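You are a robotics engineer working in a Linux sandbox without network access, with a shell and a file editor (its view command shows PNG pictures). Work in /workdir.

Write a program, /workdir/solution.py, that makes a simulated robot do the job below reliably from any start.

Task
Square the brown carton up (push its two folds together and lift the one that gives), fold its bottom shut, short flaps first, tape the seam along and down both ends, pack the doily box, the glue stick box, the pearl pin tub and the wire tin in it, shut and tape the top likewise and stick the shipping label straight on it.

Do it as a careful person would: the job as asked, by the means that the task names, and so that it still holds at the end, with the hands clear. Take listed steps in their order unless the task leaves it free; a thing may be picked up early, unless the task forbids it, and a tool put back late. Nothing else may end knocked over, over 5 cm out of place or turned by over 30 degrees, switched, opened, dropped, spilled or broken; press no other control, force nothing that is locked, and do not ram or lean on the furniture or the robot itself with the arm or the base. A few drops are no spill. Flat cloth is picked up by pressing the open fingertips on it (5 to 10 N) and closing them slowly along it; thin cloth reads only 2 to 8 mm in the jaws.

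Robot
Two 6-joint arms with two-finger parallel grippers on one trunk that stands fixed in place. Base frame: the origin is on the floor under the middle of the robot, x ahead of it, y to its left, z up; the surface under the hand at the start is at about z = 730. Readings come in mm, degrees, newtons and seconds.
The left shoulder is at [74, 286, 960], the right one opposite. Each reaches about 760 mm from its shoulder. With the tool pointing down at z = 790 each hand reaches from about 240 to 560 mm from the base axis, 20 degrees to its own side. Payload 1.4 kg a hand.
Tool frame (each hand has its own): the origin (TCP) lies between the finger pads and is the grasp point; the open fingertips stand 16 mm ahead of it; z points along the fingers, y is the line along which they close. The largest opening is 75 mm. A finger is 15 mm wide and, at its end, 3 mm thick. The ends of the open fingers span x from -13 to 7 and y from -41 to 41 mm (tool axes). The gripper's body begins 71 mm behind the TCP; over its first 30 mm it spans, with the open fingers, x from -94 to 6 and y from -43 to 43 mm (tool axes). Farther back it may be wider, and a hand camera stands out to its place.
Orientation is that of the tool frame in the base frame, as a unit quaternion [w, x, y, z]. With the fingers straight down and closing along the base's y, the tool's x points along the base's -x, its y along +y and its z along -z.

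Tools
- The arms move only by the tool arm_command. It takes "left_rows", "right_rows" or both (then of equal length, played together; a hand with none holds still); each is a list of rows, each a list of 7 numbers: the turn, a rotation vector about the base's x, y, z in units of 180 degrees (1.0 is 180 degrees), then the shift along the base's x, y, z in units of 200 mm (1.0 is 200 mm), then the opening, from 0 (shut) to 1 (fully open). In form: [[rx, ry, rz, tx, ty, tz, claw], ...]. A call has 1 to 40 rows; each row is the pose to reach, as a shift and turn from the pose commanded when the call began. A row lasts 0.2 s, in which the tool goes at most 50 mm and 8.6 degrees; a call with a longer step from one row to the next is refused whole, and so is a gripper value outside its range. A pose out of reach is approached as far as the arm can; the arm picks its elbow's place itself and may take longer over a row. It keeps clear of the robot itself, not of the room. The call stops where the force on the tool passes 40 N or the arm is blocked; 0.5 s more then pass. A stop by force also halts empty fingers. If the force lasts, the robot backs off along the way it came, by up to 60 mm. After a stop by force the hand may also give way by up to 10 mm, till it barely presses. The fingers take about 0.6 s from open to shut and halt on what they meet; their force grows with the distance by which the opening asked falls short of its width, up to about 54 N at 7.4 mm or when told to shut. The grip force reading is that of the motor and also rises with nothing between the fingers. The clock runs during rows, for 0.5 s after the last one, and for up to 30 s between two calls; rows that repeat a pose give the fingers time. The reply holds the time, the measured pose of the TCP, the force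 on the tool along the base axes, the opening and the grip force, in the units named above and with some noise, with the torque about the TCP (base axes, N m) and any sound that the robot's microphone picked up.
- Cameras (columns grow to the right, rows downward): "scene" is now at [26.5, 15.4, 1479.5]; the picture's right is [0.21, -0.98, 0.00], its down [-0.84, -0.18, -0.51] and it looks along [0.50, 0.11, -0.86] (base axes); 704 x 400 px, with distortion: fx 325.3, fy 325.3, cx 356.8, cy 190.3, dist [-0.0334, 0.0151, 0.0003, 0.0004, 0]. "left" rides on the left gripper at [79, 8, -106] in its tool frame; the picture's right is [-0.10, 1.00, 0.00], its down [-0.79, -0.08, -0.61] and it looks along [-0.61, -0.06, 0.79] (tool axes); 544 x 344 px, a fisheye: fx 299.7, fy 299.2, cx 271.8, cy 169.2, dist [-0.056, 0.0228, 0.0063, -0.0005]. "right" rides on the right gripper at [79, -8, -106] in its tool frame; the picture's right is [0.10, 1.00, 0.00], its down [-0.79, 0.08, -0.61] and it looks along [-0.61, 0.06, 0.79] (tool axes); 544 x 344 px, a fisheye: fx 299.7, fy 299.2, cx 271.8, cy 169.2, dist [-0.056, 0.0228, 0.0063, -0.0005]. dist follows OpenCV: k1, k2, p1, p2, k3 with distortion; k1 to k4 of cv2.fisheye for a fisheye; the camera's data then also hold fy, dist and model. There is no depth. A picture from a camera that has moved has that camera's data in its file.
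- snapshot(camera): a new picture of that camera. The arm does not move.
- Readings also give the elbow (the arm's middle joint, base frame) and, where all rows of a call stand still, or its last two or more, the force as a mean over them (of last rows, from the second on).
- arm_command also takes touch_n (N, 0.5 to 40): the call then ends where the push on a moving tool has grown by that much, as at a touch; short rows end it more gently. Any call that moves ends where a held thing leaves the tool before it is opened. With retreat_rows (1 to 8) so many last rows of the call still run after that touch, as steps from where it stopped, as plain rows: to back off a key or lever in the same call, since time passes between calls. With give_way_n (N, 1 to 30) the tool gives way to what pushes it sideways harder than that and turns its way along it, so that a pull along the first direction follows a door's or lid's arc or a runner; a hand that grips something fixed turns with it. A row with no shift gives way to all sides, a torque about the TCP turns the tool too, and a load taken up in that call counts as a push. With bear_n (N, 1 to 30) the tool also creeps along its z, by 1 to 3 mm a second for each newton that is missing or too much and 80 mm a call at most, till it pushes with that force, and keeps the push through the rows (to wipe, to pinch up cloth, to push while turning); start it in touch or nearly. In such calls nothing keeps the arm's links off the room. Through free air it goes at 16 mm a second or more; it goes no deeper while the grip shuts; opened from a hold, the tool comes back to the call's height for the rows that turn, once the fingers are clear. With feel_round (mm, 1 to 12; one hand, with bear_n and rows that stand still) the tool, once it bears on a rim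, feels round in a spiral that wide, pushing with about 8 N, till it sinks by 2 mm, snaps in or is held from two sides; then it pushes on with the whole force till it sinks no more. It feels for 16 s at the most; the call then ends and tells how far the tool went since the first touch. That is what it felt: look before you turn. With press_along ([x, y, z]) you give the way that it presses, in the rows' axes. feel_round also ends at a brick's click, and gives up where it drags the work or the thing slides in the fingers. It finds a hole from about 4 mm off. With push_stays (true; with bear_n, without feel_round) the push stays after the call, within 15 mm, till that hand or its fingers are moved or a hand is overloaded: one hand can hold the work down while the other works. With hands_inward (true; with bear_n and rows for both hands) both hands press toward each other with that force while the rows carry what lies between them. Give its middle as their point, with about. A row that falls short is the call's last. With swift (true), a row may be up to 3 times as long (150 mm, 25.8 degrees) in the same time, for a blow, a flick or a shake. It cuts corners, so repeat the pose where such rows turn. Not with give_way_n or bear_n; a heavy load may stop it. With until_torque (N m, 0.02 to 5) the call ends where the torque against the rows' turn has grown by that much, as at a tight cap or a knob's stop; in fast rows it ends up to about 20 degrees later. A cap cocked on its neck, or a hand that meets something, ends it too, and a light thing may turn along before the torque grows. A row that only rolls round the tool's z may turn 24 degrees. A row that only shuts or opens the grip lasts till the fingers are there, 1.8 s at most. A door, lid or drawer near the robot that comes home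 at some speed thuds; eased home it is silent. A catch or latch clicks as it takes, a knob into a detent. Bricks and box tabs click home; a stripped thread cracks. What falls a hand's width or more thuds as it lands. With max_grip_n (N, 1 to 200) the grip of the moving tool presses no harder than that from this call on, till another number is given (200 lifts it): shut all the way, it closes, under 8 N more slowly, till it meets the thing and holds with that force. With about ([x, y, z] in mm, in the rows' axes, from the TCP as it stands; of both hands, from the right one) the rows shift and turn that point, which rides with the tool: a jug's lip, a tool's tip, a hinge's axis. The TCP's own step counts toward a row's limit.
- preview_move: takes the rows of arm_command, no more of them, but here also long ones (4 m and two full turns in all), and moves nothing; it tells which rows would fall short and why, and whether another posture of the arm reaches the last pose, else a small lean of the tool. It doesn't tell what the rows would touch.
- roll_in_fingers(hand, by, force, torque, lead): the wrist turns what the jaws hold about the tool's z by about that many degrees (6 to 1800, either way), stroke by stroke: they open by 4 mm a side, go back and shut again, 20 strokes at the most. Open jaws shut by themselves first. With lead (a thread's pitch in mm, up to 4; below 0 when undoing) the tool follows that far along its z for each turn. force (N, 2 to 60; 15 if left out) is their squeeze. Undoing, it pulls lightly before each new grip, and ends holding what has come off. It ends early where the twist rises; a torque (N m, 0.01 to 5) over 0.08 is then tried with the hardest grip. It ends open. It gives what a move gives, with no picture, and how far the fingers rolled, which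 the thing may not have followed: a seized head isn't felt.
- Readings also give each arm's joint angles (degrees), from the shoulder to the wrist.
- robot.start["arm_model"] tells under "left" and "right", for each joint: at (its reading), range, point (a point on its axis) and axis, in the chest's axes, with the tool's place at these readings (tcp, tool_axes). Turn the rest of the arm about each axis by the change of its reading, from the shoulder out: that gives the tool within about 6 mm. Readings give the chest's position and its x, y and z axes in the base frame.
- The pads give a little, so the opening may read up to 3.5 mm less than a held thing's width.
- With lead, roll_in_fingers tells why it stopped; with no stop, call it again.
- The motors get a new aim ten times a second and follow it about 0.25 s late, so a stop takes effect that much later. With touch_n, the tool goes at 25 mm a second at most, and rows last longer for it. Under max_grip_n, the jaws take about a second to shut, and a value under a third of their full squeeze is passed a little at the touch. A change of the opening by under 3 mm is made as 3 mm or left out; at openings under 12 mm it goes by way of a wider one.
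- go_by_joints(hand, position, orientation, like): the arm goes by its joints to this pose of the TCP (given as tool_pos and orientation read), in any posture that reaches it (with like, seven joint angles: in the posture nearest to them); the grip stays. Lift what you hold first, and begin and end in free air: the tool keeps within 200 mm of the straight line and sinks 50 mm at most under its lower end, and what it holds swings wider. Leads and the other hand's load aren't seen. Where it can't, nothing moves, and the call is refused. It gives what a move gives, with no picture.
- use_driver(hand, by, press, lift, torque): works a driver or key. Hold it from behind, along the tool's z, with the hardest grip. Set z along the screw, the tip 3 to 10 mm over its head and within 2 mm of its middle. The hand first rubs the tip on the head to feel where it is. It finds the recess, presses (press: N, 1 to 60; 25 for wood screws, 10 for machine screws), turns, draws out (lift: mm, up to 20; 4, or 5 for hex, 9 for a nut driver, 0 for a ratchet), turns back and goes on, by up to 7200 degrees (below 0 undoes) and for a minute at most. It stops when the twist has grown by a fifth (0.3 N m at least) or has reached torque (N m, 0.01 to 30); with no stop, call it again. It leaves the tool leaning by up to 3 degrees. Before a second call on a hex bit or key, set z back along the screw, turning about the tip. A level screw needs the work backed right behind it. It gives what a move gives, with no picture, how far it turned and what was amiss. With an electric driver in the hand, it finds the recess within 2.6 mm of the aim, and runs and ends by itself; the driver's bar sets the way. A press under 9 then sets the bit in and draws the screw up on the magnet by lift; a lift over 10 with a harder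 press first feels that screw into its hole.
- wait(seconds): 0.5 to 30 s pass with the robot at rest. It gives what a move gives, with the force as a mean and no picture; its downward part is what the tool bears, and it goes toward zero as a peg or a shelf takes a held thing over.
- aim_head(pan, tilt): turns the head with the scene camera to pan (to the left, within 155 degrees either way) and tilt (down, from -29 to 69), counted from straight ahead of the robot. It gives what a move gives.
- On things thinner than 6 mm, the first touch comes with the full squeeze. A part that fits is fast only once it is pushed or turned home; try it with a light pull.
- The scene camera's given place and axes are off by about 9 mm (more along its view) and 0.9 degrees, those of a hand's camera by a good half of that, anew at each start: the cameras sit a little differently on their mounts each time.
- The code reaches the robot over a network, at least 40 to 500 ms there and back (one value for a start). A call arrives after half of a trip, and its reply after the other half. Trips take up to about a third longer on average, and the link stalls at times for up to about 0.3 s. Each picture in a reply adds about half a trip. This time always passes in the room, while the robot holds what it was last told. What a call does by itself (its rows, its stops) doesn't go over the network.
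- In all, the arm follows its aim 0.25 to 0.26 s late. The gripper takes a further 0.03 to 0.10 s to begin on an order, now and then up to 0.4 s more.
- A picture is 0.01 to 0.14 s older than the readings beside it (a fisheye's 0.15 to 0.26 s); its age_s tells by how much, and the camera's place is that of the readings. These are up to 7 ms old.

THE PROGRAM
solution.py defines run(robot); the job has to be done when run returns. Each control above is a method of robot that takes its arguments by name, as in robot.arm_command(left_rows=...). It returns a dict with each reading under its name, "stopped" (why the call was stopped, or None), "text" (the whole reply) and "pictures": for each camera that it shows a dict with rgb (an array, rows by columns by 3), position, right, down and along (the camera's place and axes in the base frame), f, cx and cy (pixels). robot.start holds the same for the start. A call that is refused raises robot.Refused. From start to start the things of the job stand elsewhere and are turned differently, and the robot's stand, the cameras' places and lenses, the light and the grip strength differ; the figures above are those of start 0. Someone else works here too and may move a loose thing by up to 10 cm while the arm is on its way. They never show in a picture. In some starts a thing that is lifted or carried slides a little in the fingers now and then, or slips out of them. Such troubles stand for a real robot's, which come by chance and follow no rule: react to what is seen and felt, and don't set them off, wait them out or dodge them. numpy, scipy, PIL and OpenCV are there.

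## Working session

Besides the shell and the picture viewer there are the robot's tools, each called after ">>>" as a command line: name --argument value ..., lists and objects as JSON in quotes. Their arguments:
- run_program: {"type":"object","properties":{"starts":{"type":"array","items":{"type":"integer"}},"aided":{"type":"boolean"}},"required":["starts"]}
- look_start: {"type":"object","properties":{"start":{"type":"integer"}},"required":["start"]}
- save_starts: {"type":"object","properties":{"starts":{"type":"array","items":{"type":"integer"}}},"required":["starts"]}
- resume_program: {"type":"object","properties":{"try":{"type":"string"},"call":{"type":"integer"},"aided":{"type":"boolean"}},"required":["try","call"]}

Start 0 reads:
time: 0.0
left_tool_pos: [269.0, 47.4, 985.6]
left_orientation: [0.0, 0.002, 1.0, -0.004]
left_ft_force: [-0.8, 0.0, -0.4]
left_moment: [-0.07, -0.01, 0.01]
left_opening: 75.0
left_finger_force: 0.1
left_joint angles: [44.9, 18.7, 0.0, 81.4, 79.6, 89.7, 44.7]
left_elbow: [133.8, 225.8, 1209.9]
right_tool_pos: [239.0, -485.4, 995.5]
right_orientation: [-0.001, 0.002, 1.0, -0.005]
right_ft_force: [-0.1, 1.0, 0.4]
right_moment: [-0.03, -0.02, -0.01]
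right_opening: 75.0
right_finger_force: 0.2
right_joint angles: [-39.5, 3.7, 0.0, 97.3, 78.8, 90.5, -39.3]
right_elbow: [88.8, -323.0, 1223.1]
chest position: [0.1, 0.1, 960.0]
chest axes: [[1.0, 0.0, 0.0], [0.0, 1.0, 0.0], [0.0, 0.0, 1.0]]
head pan, tilt: [12.0, 59.2]
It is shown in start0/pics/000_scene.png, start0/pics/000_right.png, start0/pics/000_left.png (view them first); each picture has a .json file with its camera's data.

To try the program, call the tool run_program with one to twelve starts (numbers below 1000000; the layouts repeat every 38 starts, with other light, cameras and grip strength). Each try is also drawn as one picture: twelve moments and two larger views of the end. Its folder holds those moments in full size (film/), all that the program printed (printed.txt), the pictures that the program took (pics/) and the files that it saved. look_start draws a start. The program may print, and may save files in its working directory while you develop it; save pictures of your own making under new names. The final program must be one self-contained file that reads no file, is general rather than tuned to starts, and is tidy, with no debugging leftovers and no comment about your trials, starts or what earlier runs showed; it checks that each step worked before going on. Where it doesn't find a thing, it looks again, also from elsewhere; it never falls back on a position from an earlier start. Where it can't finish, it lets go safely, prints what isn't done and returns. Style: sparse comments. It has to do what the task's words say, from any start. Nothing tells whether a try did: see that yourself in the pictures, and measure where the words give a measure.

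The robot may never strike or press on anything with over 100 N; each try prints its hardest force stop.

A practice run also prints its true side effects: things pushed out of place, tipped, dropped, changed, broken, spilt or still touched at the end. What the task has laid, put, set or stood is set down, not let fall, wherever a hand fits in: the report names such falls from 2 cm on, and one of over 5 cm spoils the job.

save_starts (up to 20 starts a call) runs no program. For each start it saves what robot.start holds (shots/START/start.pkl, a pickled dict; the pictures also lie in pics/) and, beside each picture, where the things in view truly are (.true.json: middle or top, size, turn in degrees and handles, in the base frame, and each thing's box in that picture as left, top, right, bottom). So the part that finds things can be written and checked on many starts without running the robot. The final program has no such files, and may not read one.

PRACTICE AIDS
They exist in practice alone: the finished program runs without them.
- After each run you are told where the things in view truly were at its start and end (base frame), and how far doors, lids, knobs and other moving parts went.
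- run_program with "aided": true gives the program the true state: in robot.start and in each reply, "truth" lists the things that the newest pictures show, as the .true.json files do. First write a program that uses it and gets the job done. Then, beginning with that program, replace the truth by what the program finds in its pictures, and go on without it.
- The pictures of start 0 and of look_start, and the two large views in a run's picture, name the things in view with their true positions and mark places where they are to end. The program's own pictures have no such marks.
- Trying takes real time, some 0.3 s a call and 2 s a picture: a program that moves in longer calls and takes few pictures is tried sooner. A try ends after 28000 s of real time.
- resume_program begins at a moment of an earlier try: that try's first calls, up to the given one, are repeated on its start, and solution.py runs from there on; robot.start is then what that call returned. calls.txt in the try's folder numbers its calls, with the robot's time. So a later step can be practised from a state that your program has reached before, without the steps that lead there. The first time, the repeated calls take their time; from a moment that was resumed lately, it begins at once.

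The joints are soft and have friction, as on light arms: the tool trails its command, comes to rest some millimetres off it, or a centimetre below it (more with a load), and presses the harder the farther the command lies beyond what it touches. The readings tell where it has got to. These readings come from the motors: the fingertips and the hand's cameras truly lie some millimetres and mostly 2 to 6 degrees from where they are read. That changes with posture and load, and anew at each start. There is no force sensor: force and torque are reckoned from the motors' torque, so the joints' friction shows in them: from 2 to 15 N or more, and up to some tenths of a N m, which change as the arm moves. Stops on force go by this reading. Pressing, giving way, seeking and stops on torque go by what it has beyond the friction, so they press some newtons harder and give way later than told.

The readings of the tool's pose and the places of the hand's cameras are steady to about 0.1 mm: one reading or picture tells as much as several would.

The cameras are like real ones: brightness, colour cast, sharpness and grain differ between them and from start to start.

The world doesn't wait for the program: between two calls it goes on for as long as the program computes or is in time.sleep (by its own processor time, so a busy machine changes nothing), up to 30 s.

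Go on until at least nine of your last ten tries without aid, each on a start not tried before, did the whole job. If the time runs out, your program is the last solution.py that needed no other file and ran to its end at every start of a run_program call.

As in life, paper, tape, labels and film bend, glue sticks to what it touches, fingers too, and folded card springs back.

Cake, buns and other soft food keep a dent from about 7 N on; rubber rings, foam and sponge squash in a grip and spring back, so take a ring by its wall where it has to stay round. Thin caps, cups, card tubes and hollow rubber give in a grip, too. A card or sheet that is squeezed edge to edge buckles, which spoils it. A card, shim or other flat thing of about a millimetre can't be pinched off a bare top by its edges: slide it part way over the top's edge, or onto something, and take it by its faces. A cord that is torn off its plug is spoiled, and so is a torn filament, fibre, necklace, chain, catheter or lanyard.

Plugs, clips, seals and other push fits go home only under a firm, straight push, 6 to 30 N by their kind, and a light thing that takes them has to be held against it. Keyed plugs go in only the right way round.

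```bash
cd /workdir; ls -laR . | head -100; nproc; free -g; python3 -c "import sys; print(sys.version); import cv2, scipy, numpy; print(cv2.__version__, scipy.__version__, numpy.__version__)"
```

```text
.:
total 16
drwxr-xr-x  4 agent agent 4096 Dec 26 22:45 .
drwxr-xr-x 22 root  root  4096 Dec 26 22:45 ..
drwxr-xr-x  2 agent agent 4096 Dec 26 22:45 pics
drwxr-xr-x  3 agent agent 4096 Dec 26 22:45 start0

./pics:
total 8
drwxr-xr-x 2 agent agent 4096 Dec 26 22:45 .
drwxr-xr-x 4 agent agent 4096 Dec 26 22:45 ..

./start0:
total 12
drwxr-xr-x 3 agent agent 4096 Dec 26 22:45 .
drwxr-xr-x 4 agent agent 4096 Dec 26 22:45 ..
drwxr-xr-x 2 agent agent 4096 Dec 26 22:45 pics

./start0/pics:
total 1012
drwxr-xr-x 2 agent agent   4096 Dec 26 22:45 .
drwxr-xr-x 3 agent agent   4096 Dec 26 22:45 ..
-rw-r--r-- 1 agent agent    273 Jan  1  1970 000_left.json
-rw-r--r-- 1 agent agent 308138 Jan  1  1970 000_left.png
-rw-r--r-- 1 agent agent    271 Jan  1  1970 000_right.json
-rw-r--r-- 1 agent agent 264466 Jan  1  1970 000_right.png
-rw-r--r-- 1 agent agent    271 Jan  1  1970 000_scene.json
-rw-r--r-- 1 agent agent 436273 Jan  1  1970 000_scene.png
2
               total        used        free      shared  buff/cache   available
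Mem:               3           0           3           0           0           3
Swap:              0           0           0
3.13.15 (main, Aug  5 2026, 12:25:43) [GCC 15.3.0]
4.12.0 1.16.1 2.3.5
```

View /workdir/start0/pics/000_scene.png

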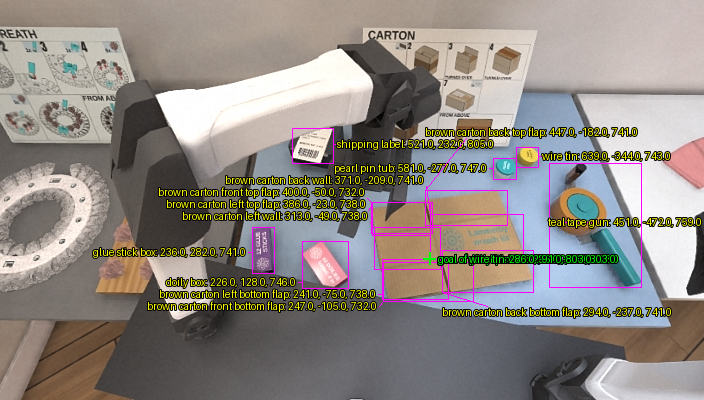

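View /workdir/start0/pics/000_right.png

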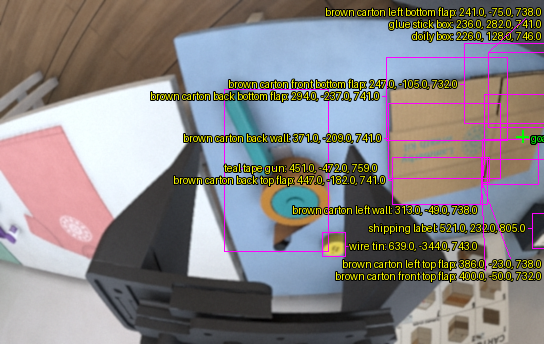

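View /workdir/start0/pics/000_left.png

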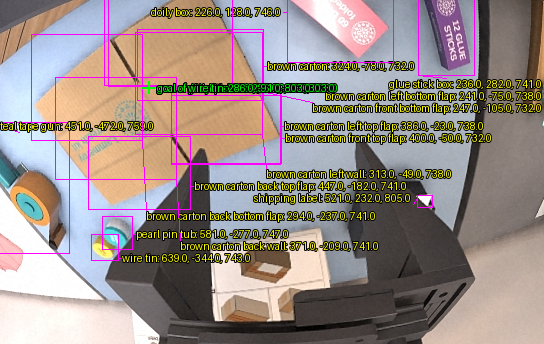

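>>> save_starts --starts '[0,1,2,3,4,5,6,7,8,9,10,11,12,13,14,15,16,17,18,19]'

```text
shots/0: start.pkl, pics/000_scene.true.json, pics/000_right.true.json, pics/000_left.true.json
shots/1: start.pkl, pics/000_scene.true.json, pics/000_right.true.json, pics/000_left.true.json
shots/2: start.pkl, pics/000_scene.true.json, pics/000_right.true.json, pics/000_left.true.json
shots/3: start.pkl, pics/000_scene.true.json, pics/000_right.true.json, pics/000_left.true.json
shots/4: start.pkl, pics/000_scene.true.json, pics/000_right.true.json, pics/000_left.true.json
shots/5: start.pkl, pics/000_scene.true.json, pics/000_right.true.json, pics/000_left.true.json
shots/6: start.pkl, pics/000_scene.true.json, pics/000_right.true.json, pics/000_left.true.json
shots/7: start.pkl, pics/000_scene.true.json, pics/000_right.true.json, pics/000_left.true.json
shots/8: start.pkl, pics/000_scene.true.json, pics/000_right.true.json, pics/000_left.true.json
shots/9: start.pkl, pics/000_scene.true.json, pics/000_right.true.json, pics/000_left.true.json
shots/10: start.pkl, pics/000_scene.true.json, pics/000_right.true.json, pics/000_left.true.json
shots/11: start.pkl, pics/000_scene.true.json, pics/000_right.true.json, pics/000_left.true.json
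shots/12: start.pkl, pics/000_scene.true.json, pics/000_right.true.json, pics/000_left.true.json
shots/13: start.pkl, pics/000_scene.true.json, pics/000_right.true.json, pics/000_left.true.json
shots/14: start.pkl, pics/000_scene.true.json, pics/000_right.true.json, pics/000_left.true.json
shots/15: start.pkl, pics/000_scene.true.json, pics/000_right.true.json, pics/000_left.true.json
shots/16: start.pkl, pics/000_scene.true.json, pics/000_right.true.json, pics/000_left.true.json
shots/17: start.pkl, pics/000_scene.true.json, pics/000_right.true.json, pics/000_left.true.json
shots/18: start.pkl, pics/000_scene.true.json, pics/000_right.true.json, pics/000_left.true.json
shots/19: start.pkl, pics/000_scene.true.json, pics/000_right.true.json, pics/000_left.true.json
```

```bash
cd /workdir; cat start0/pics/*.json; ls -R shots | head -40
```

```text
{"position": [190.2, 55.5, 1091.3], "right": [0.1016, 0.9948, -0.0046], "down": [0.7865, -0.0775, 0.6127], "along": [0.6092, -0.0659, -0.7903], "f": 299.7, "cx": 271.8, "cy": 169.2, "fy": 299.2, "dist": [-0.056, 0.0228, 0.0063, -0.0005], "model": "fisheye", "age_s": 0.195}{"position": [160.1, -491.3, 1101.7], "right": [-0.093, 0.9956, -0.008], "down": [0.7882, 0.0786, 0.6103], "along": [0.6084, 0.0505, -0.7921], "f": 299.7, "cx": 271.8, "cy": 169.2, "fy": 299.2, "dist": [-0.056, 0.0228, 0.0063, -0.0005], "model": "fisheye", "age_s": 0.18}{"position": [26.5, 15.4, 1479.5], "right": [0.208, -0.9781, 0.0], "down": [-0.8399, -0.1786, -0.5125], "along": [0.5012, 0.1066, -0.8587], "f": 325.3, "cx": 356.8, "cy": 190.3, "fy": 325.3, "dist": [-0.0334, 0.0151, 0.0003, 0.0004, 0], "model": "radial", "age_s": 0.039}shots:
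0
1
10
11
12
13
14
15
16
17
18
19
2
3
4
5
6
7
8
9

shots/0:
pics
start.pkl

shots/0/pics:
000_left.json
000_left.png
000_left.true.json
000_right.json
000_right.png
000_right.true.json
000_scene.json
000_scene.png
000_scene.true.json

shots/1:
pics
start.pkl
```

```bash
cd /workdir; cat shots/0/pics/000_scene.true.json; echo; python3 -c "
import pickle, numpy as np
d=pickle.load(open('shots/0/start.pkl','rb'))
for k,v in d.items():
    if k=='pictures':
        for c,p in v.items(): print(c,{a:(b if a!='rgb' else b.shape) for a,b in p.items()})
    else: print(k,':',v)
"
```

```text
{"time_s": 0.0, "things": [{"name": "brown carton", "centre": [324.0, -78.0, 732.0], "size": [200.0, 91.0, 4.0], "yaw": -70.0, "tilt": 0, "foot_top_z": [730.0, 733.0]}, {"name": "doily box", "centre": [226.0, 128.0, 746.0], "size": [105.0, 54.0, 32.0], "yaw": -132.0, "tilt": 0, "foot_top_z": [730.0, 762.0], "box": [302, 241, 348, 288]}, {"name": "brown carton inside", "top": [286.0, -91.0, 803.0], "size": [188.0, 128.0], "yaw": -70.0}, {"name": "glue stick box", "centre": [236.0, 282.0, 741.0], "size": [108.0, 40.0, 22.0], "yaw": 23.0, "tilt": 0, "foot_top_z": [730.0, 752.0], "box": [252, 227, 274, 273]}, {"name": "pearl pin tub", "centre": [581.0, -277.0, 747.0], "size": [52.0, 52.0, 35.0], "yaw": -10.0, "tilt": 0, "foot_top_z": [730.0, 765.0], "box": [493, 158, 516, 179]}, {"name": "wire tin", "centre": [639.0, -344.0, 743.0], "size": [51.0, 51.0, 26.0], "yaw": -171.0, "tilt": 0, "foot_top_z": [730.0, 756.0], "box": [516, 147, 538, 167]}, {"name": "shipping label", "centre": [521.0, 232.0, 805.0], "size": [76.0, 114.0, 0.0], "yaw": -92.0, "tilt": 0, "foot_top_z": [804.0, 806.0], "box": [292, 128, 333, 163]}, {"name": "brown carton left wall", "centre": [313.0, -49.0, 738.0], "moves": "turns",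 "axis": [-0.94, -0.34, 0.0], "pivot": [337.0, -115.0, 739.0], "now": 2.0, "shut_open": [90.0, 0.0], "box": [374, 227, 440, 269]}, {"name": "brown carton left bottom flap", "centre": [241.0, -75.0, 738.0], "handles": [[222.0, -106.0, 739.0]], "moves": "turns", "axis": [0.34, -0.94, 0.03], "pivot": [274.0, -63.0, 738.0], "now": 0.0, "shut_open": [90.0, 0.0], "box": [382, 259, 448, 299]}, {"name": "brown carton left top flap", "centre": [386.0, -23.0, 738.0], "handles": [[412.0, -14.0, 738.0]], "moves": "turns", "axis": [-0.34, 0.94, -0.03], "pivot": [353.0, -35.0, 738.0], "now": 0.0, "shut_open": [90.0, 0.0], "box": [372, 202, 430, 235]}, {"name": "brown carton front bottom flap", "centre": [247.0, -105.0, 732.0], "handles": [[210.0, -84.0, 732.0]], "moves": "turns", "axis": [-0.34, 0.94, 0.0], "pivot": [281.0, -93.0, 732.0], "now": 0.0, "shut_open": [90.0, 0.0], "box": [383, 262, 473, 301]}, {"name": "brown carton front top flap", "centre": [400.0, -50.0, 732.0], "handles": [[426.0, -41.0, 732.0]], "moves": "turns", "axis": [0.34, -0.94, 0.0], "pivot": [367.0, -62.0, 732.0], "now": 0.0, "shut_open": [90.0, 0.0], "box": [371, 202, 432, 233]}, {"name": "teal tape gun", "centre": [451.0, -472.0, 759.0], "size": [307.0, 125.0, 58.0], "yaw": 24.0, "tilt": 0, "foot_top_z": [730.0, 788.0], "handles": [[373.0, -526.0, 759.0]], "box": [549, 163, 641, 287]}, {"name": "brown carton back bottom flap", "centre": [294.0, -237.0, 741.0], "handles": [[280.0, -276.0, 741.0]], "moves": "turns", "axis": [0.34, -0.94, 0.0], "pivot": [328.0, -225.0, 741.0], "now": 0.0, "shut_open": [90.0, 0.0], "box": [442, 250, 533, 292]}, {"name": "brown carton back wall", "centre": [371.0, -209.0, 741.0], "moves": "turns", "axis": [-0.94, -0.34, 0.0], "pivot": [405.0, -303.0, 739.0], "now": 178.0, "shut_open":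 [90.0, 0.0], "box": [430, 214, 523, 262]}, {"name": "brown carton back top flap", "centre": [447.0, -182.0, 741.0], "handles": [[473.0, -173.0, 741.0]], "moves": "turns", "axis": [-0.34, 0.94, 0.0], "pivot": [414.0, -194.0, 741.0], "now": 0.0, "shut_open": [90.0, 0.0], "box": [425, 190, 507, 225]}]}
stopped : None
text : time: 0.0
left_tool_pos: [269.0, 47.4, 985.6]
left_orientation: [0.0, 0.002, 1.0, -0.004]
left_ft_force: [-0.8, 0.0, -0.4]
left_moment: [-0.07, -0.01, 0.01]
left_opening: 75.0
left_finger_force: 0.1
left_joint angles: [44.9, 18.7, 0.0, 81.4, 79.6, 89.7, 44.7]
left_elbow: [133.8, 225.8, 1209.9]
right_tool_pos: [239.0, -485.4, 995.5]
right_orientation: [-0.001, 0.002, 1.0, -0.005]
right_ft_force: [-0.1, 1.0, 0.4]
right_moment: [-0.03, -0.02, -0.01]
right_opening: 75.0
right_finger_force: 0.2
right_joint angles: [-39.5, 3.7, 0.0, 97.3, 78.8, 90.5, -39.3]
right_elbow: [88.8, -323.0, 1223.1]
chest position: [0.1, 0.1, 960.0]
chest axes: [[1.0, 0.0, 0.0], [0.0, 1.0, 0.0], [0.0, 0.0, 1.0]]
head pan, tilt: [12.0, 59.2]
time : 0.0
left_tool_pos : [269.0, 47.4, 985.6]
left_orientation : [0.0, 0.002, 1.0, -0.004]
left_ft_force : [-0.8, 0.0, -0.4]
left_moment : [-0.07, -0.01, 0.01]
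left_opening : 75.0
left_finger_force : 0.1
left_joint angles : [44.9, 18.7, 0.0, 81.4, 79.6, 89.7, 44.7]
left_elbow : [133.8, 225.8, 1209.9]
right_tool_pos : [239.0, -485.4, 995.5]
right_orientation : [-0.001, 0.002, 1.0, -0.005]
right_ft_force : [-0.1, 1.0, 0.4]
right_moment : [-0.03, -0.02, -0.01]
right_opening : 75.0
right_finger_force : 0.2
right_joint angles : [-39.5, 3.7, 0.0, 97.3, 78.8, 90.5, -39.3]
right_elbow : [88.8, -323.0, 1223.1]
chest position : [0.1, 0.1, 960.0]
chest axes : [[1.0, 0.0, 0.0], [0.0, 1.0, 0.0], [0.0, 0.0, 1.0]]
head pan, tilt : [12.0, 59.2]
scene {'position': array([  26.5,   15.4, 1479.5]), 'right': array([ 0.208 , -0.9781,  0.    ]), 'down': array([-0.8399, -0.1786, -0.5125]), 'along': array([ 0.5012,  0.1066, -0.8587]), 'f': 325.3, 'cx': 356.8, 'cy': 190.3, 'fy': 325.3, 'dist': array([-0.0334,  0.0151,  0.0003,  0.0004,  0.    ]), 'model': 'radial', 'age_s': 0.039, 'rgb': (400, 704, 3)}
right {'position': array([ 160.1, -491.3, 1101.7]), 'right': array([-0.093 ,  0.9956, -0.008 ]), 'down': array([0.7882, 0.0786, 0.6103]), 'along': array([ 0.6084,  0.0505, -0.7921]), 'f': 299.7, 'cx': 271.8, 'cy': 169.2, 'fy': 299.2, 'dist': array([-0.056 ,  0.0228,  0.0063, -0.0005]), 'model': 'fisheye', 'age_s': 0.18, 'rgb': (344, 544, 3)}
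left {'position': array([ 190.2,   55.5, 1091.3]), 'right': array([ 0.1016,  0.9948, -0.0046]), 'down': array([ 0.7865, -0.0775,  0.6127]), 'along': array([ 0.6092, -0.0659, -0.7903]), 'f': 299.7, 'cx': 271.8, 'cy': 169.2, 'fy': 299.2, 'dist': array([-0.056 ,  0.0228,  0.0063, -0.0005]), 'model': 'fisheye', 'age_s': 0.195, 'rgb': (344, 544, 3)}
arm_model : {'left': {'at': [44.87, 18.75, 0.0, 81.44, 79.57, 89.73, 44.69], 'range': [[-148.0, 173.0], [-88.0, 118.0], [0.0, 0.0], [2.0, 175.0], [-88.0, 88.0], [2.0, 178.0], [-118.0, 118.0]], 'point': [[60.0, 300.0, -40.9], [74.2, 285.9, 0.0], [74.2, 285.9, 0.0], [134.3, 226.0, 250.0], [312.7, 48.4, 265.7], [340.9, 20.3, 191.9], [312.9, 48.0, 156.4]], 'axis': [[0.0, 0.0, -1.0], [0.7055, 0.7087, 0.0], [0.0, 0.0, 0.0], [0.7055, 0.7087, 0.0], [0.7055, 0.7087, 0.0], [0.7087, -0.7055, 0.0043], [0.0003, 0.0063, 1.0]], 'slides': [False, False, False, False, False, False, False], 'tcp': [268.9, 47.3, 25.5], 'tool_axes': [[-1.0, 0.0032, 0.0002], [0.0032, 1.0, -0.0063], [-0.0003, -0.0063, -1.0]]}, 'right': {'at': [-39.45, 3.68, 0.0, 97.28, 78.75, 90.51, -39.27], 'range': [[-148.0, 173.0], [-88.0, 118.0], [0.0, 0.0], [2.0, 175.0], [-88.0, 88.0], [2.0, 178.0], [-118.0, 118.0]], 'point': [[60.0, -300.0, -40.9], [75.5, -312.7, 0.0], [75.5, -312.7, 0.0], [88.5, -323.5, 263.5], [283.1, -483.6, 275.8], [313.8, -508.9, 202.0], [283.3, -484.2, 166.5]], 'axis': [[0.0, 0.0, 1.0], [0.6355, 0.7721, 0.0], [0.0, 0.0, 0.0], [0.6355, 0.7721, 0.0], [0.6355, 0.7721, 0.0], [-0.7721, 0.6355, -0.005], [-0.0018, -0.01, -0.9999]], 'slides': [False, False, False, False, False, False, False], 'tcp': [239.1, -485.3, 35.6], 'tool_axes': [[-1.0, 0.0032, 0.0017], [0.0032, 0.9999, -0.01], [-0.0018, -0.01, -0.9999]]}}
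```

>>> save_starts --starts '[20,21,22,23,24,25,26,27,28,29,30,31,32,33,34,35,36,37]'

```text
shots/20: start.pkl, pics/000_scene.true.json, pics/000_right.true.json, pics/000_left.true.json
shots/21: start.pkl, pics/000_scene.true.json, pics/000_right.true.json, pics/000_left.true.json
shots/22: start.pkl, pics/000_scene.true.json, pics/000_right.true.json, pics/000_left.true.json
shots/23: start.pkl, pics/000_scene.true.json, pics/000_right.true.json, pics/000_left.true.json
shots/24: start.pkl, pics/000_scene.true.json, pics/000_right.true.json, pics/000_left.true.json
shots/25: start.pkl, pics/000_scene.true.json, pics/000_right.true.json, pics/000_left.true.json
shots/26: start.pkl, pics/000_scene.true.json, pics/000_right.true.json, pics/000_left.true.json
shots/27: start.pkl, pics/000_scene.true.json, pics/000_right.true.json, pics/000_left.true.json
shots/28: start.pkl, pics/000_scene.true.json, pics/000_right.true.json, pics/000_left.true.json
shots/29: start.pkl, pics/000_scene.true.json, pics/000_right.true.json, pics/000_left.true.json
shots/30: start.pkl, pics/000_scene.true.json, pics/000_right.true.json, pics/000_left.true.json
shots/31: start.pkl, pics/000_scene.true.json, pics/000_right.true.json, pics/000_left.true.json
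shots/32: start.pkl, pics/000_scene.true.json, pics/000_right.true.json, pics/000_left.true.json
shots/33: start.pkl, pics/000_scene.true.json, pics/000_right.true.json, pics/000_left.true.json
shots/34: start.pkl, pics/000_scene.true.json, pics/000_right.true.json, pics/000_left.true.json
shots/35: start.pkl, pics/000_scene.true.json, pics/000_right.true.json, pics/000_left.true.json
shots/36: start.pkl, pics/000_scene.true.json, pics/000_right.true.json, pics/000_left.true.json
shots/37: start.pkl, pics/000_scene.true.json, pics/000_right.true.json, pics/000_left.true.json
```

```bash
cd /workdir; mkdir -p tmp; python3 -c "
import cv2, numpy as np
for g in range(3):
    ims=[cv2.imread(f'shots/{i}/pics/000_scene.png') for i in range(g*6,g*6+6)]
    for i,im in enumerate(ims): cv2.putText(im,str(g*6+i),(5,25),0,1,(0,0,255),2)
    m=np.vstack([np.hstack(ims[i:i+2]) for i in (0,2,4)])
    cv2.imwrite(f'tmp/m{g}.png',m)
"
```

```text
(no output)
```

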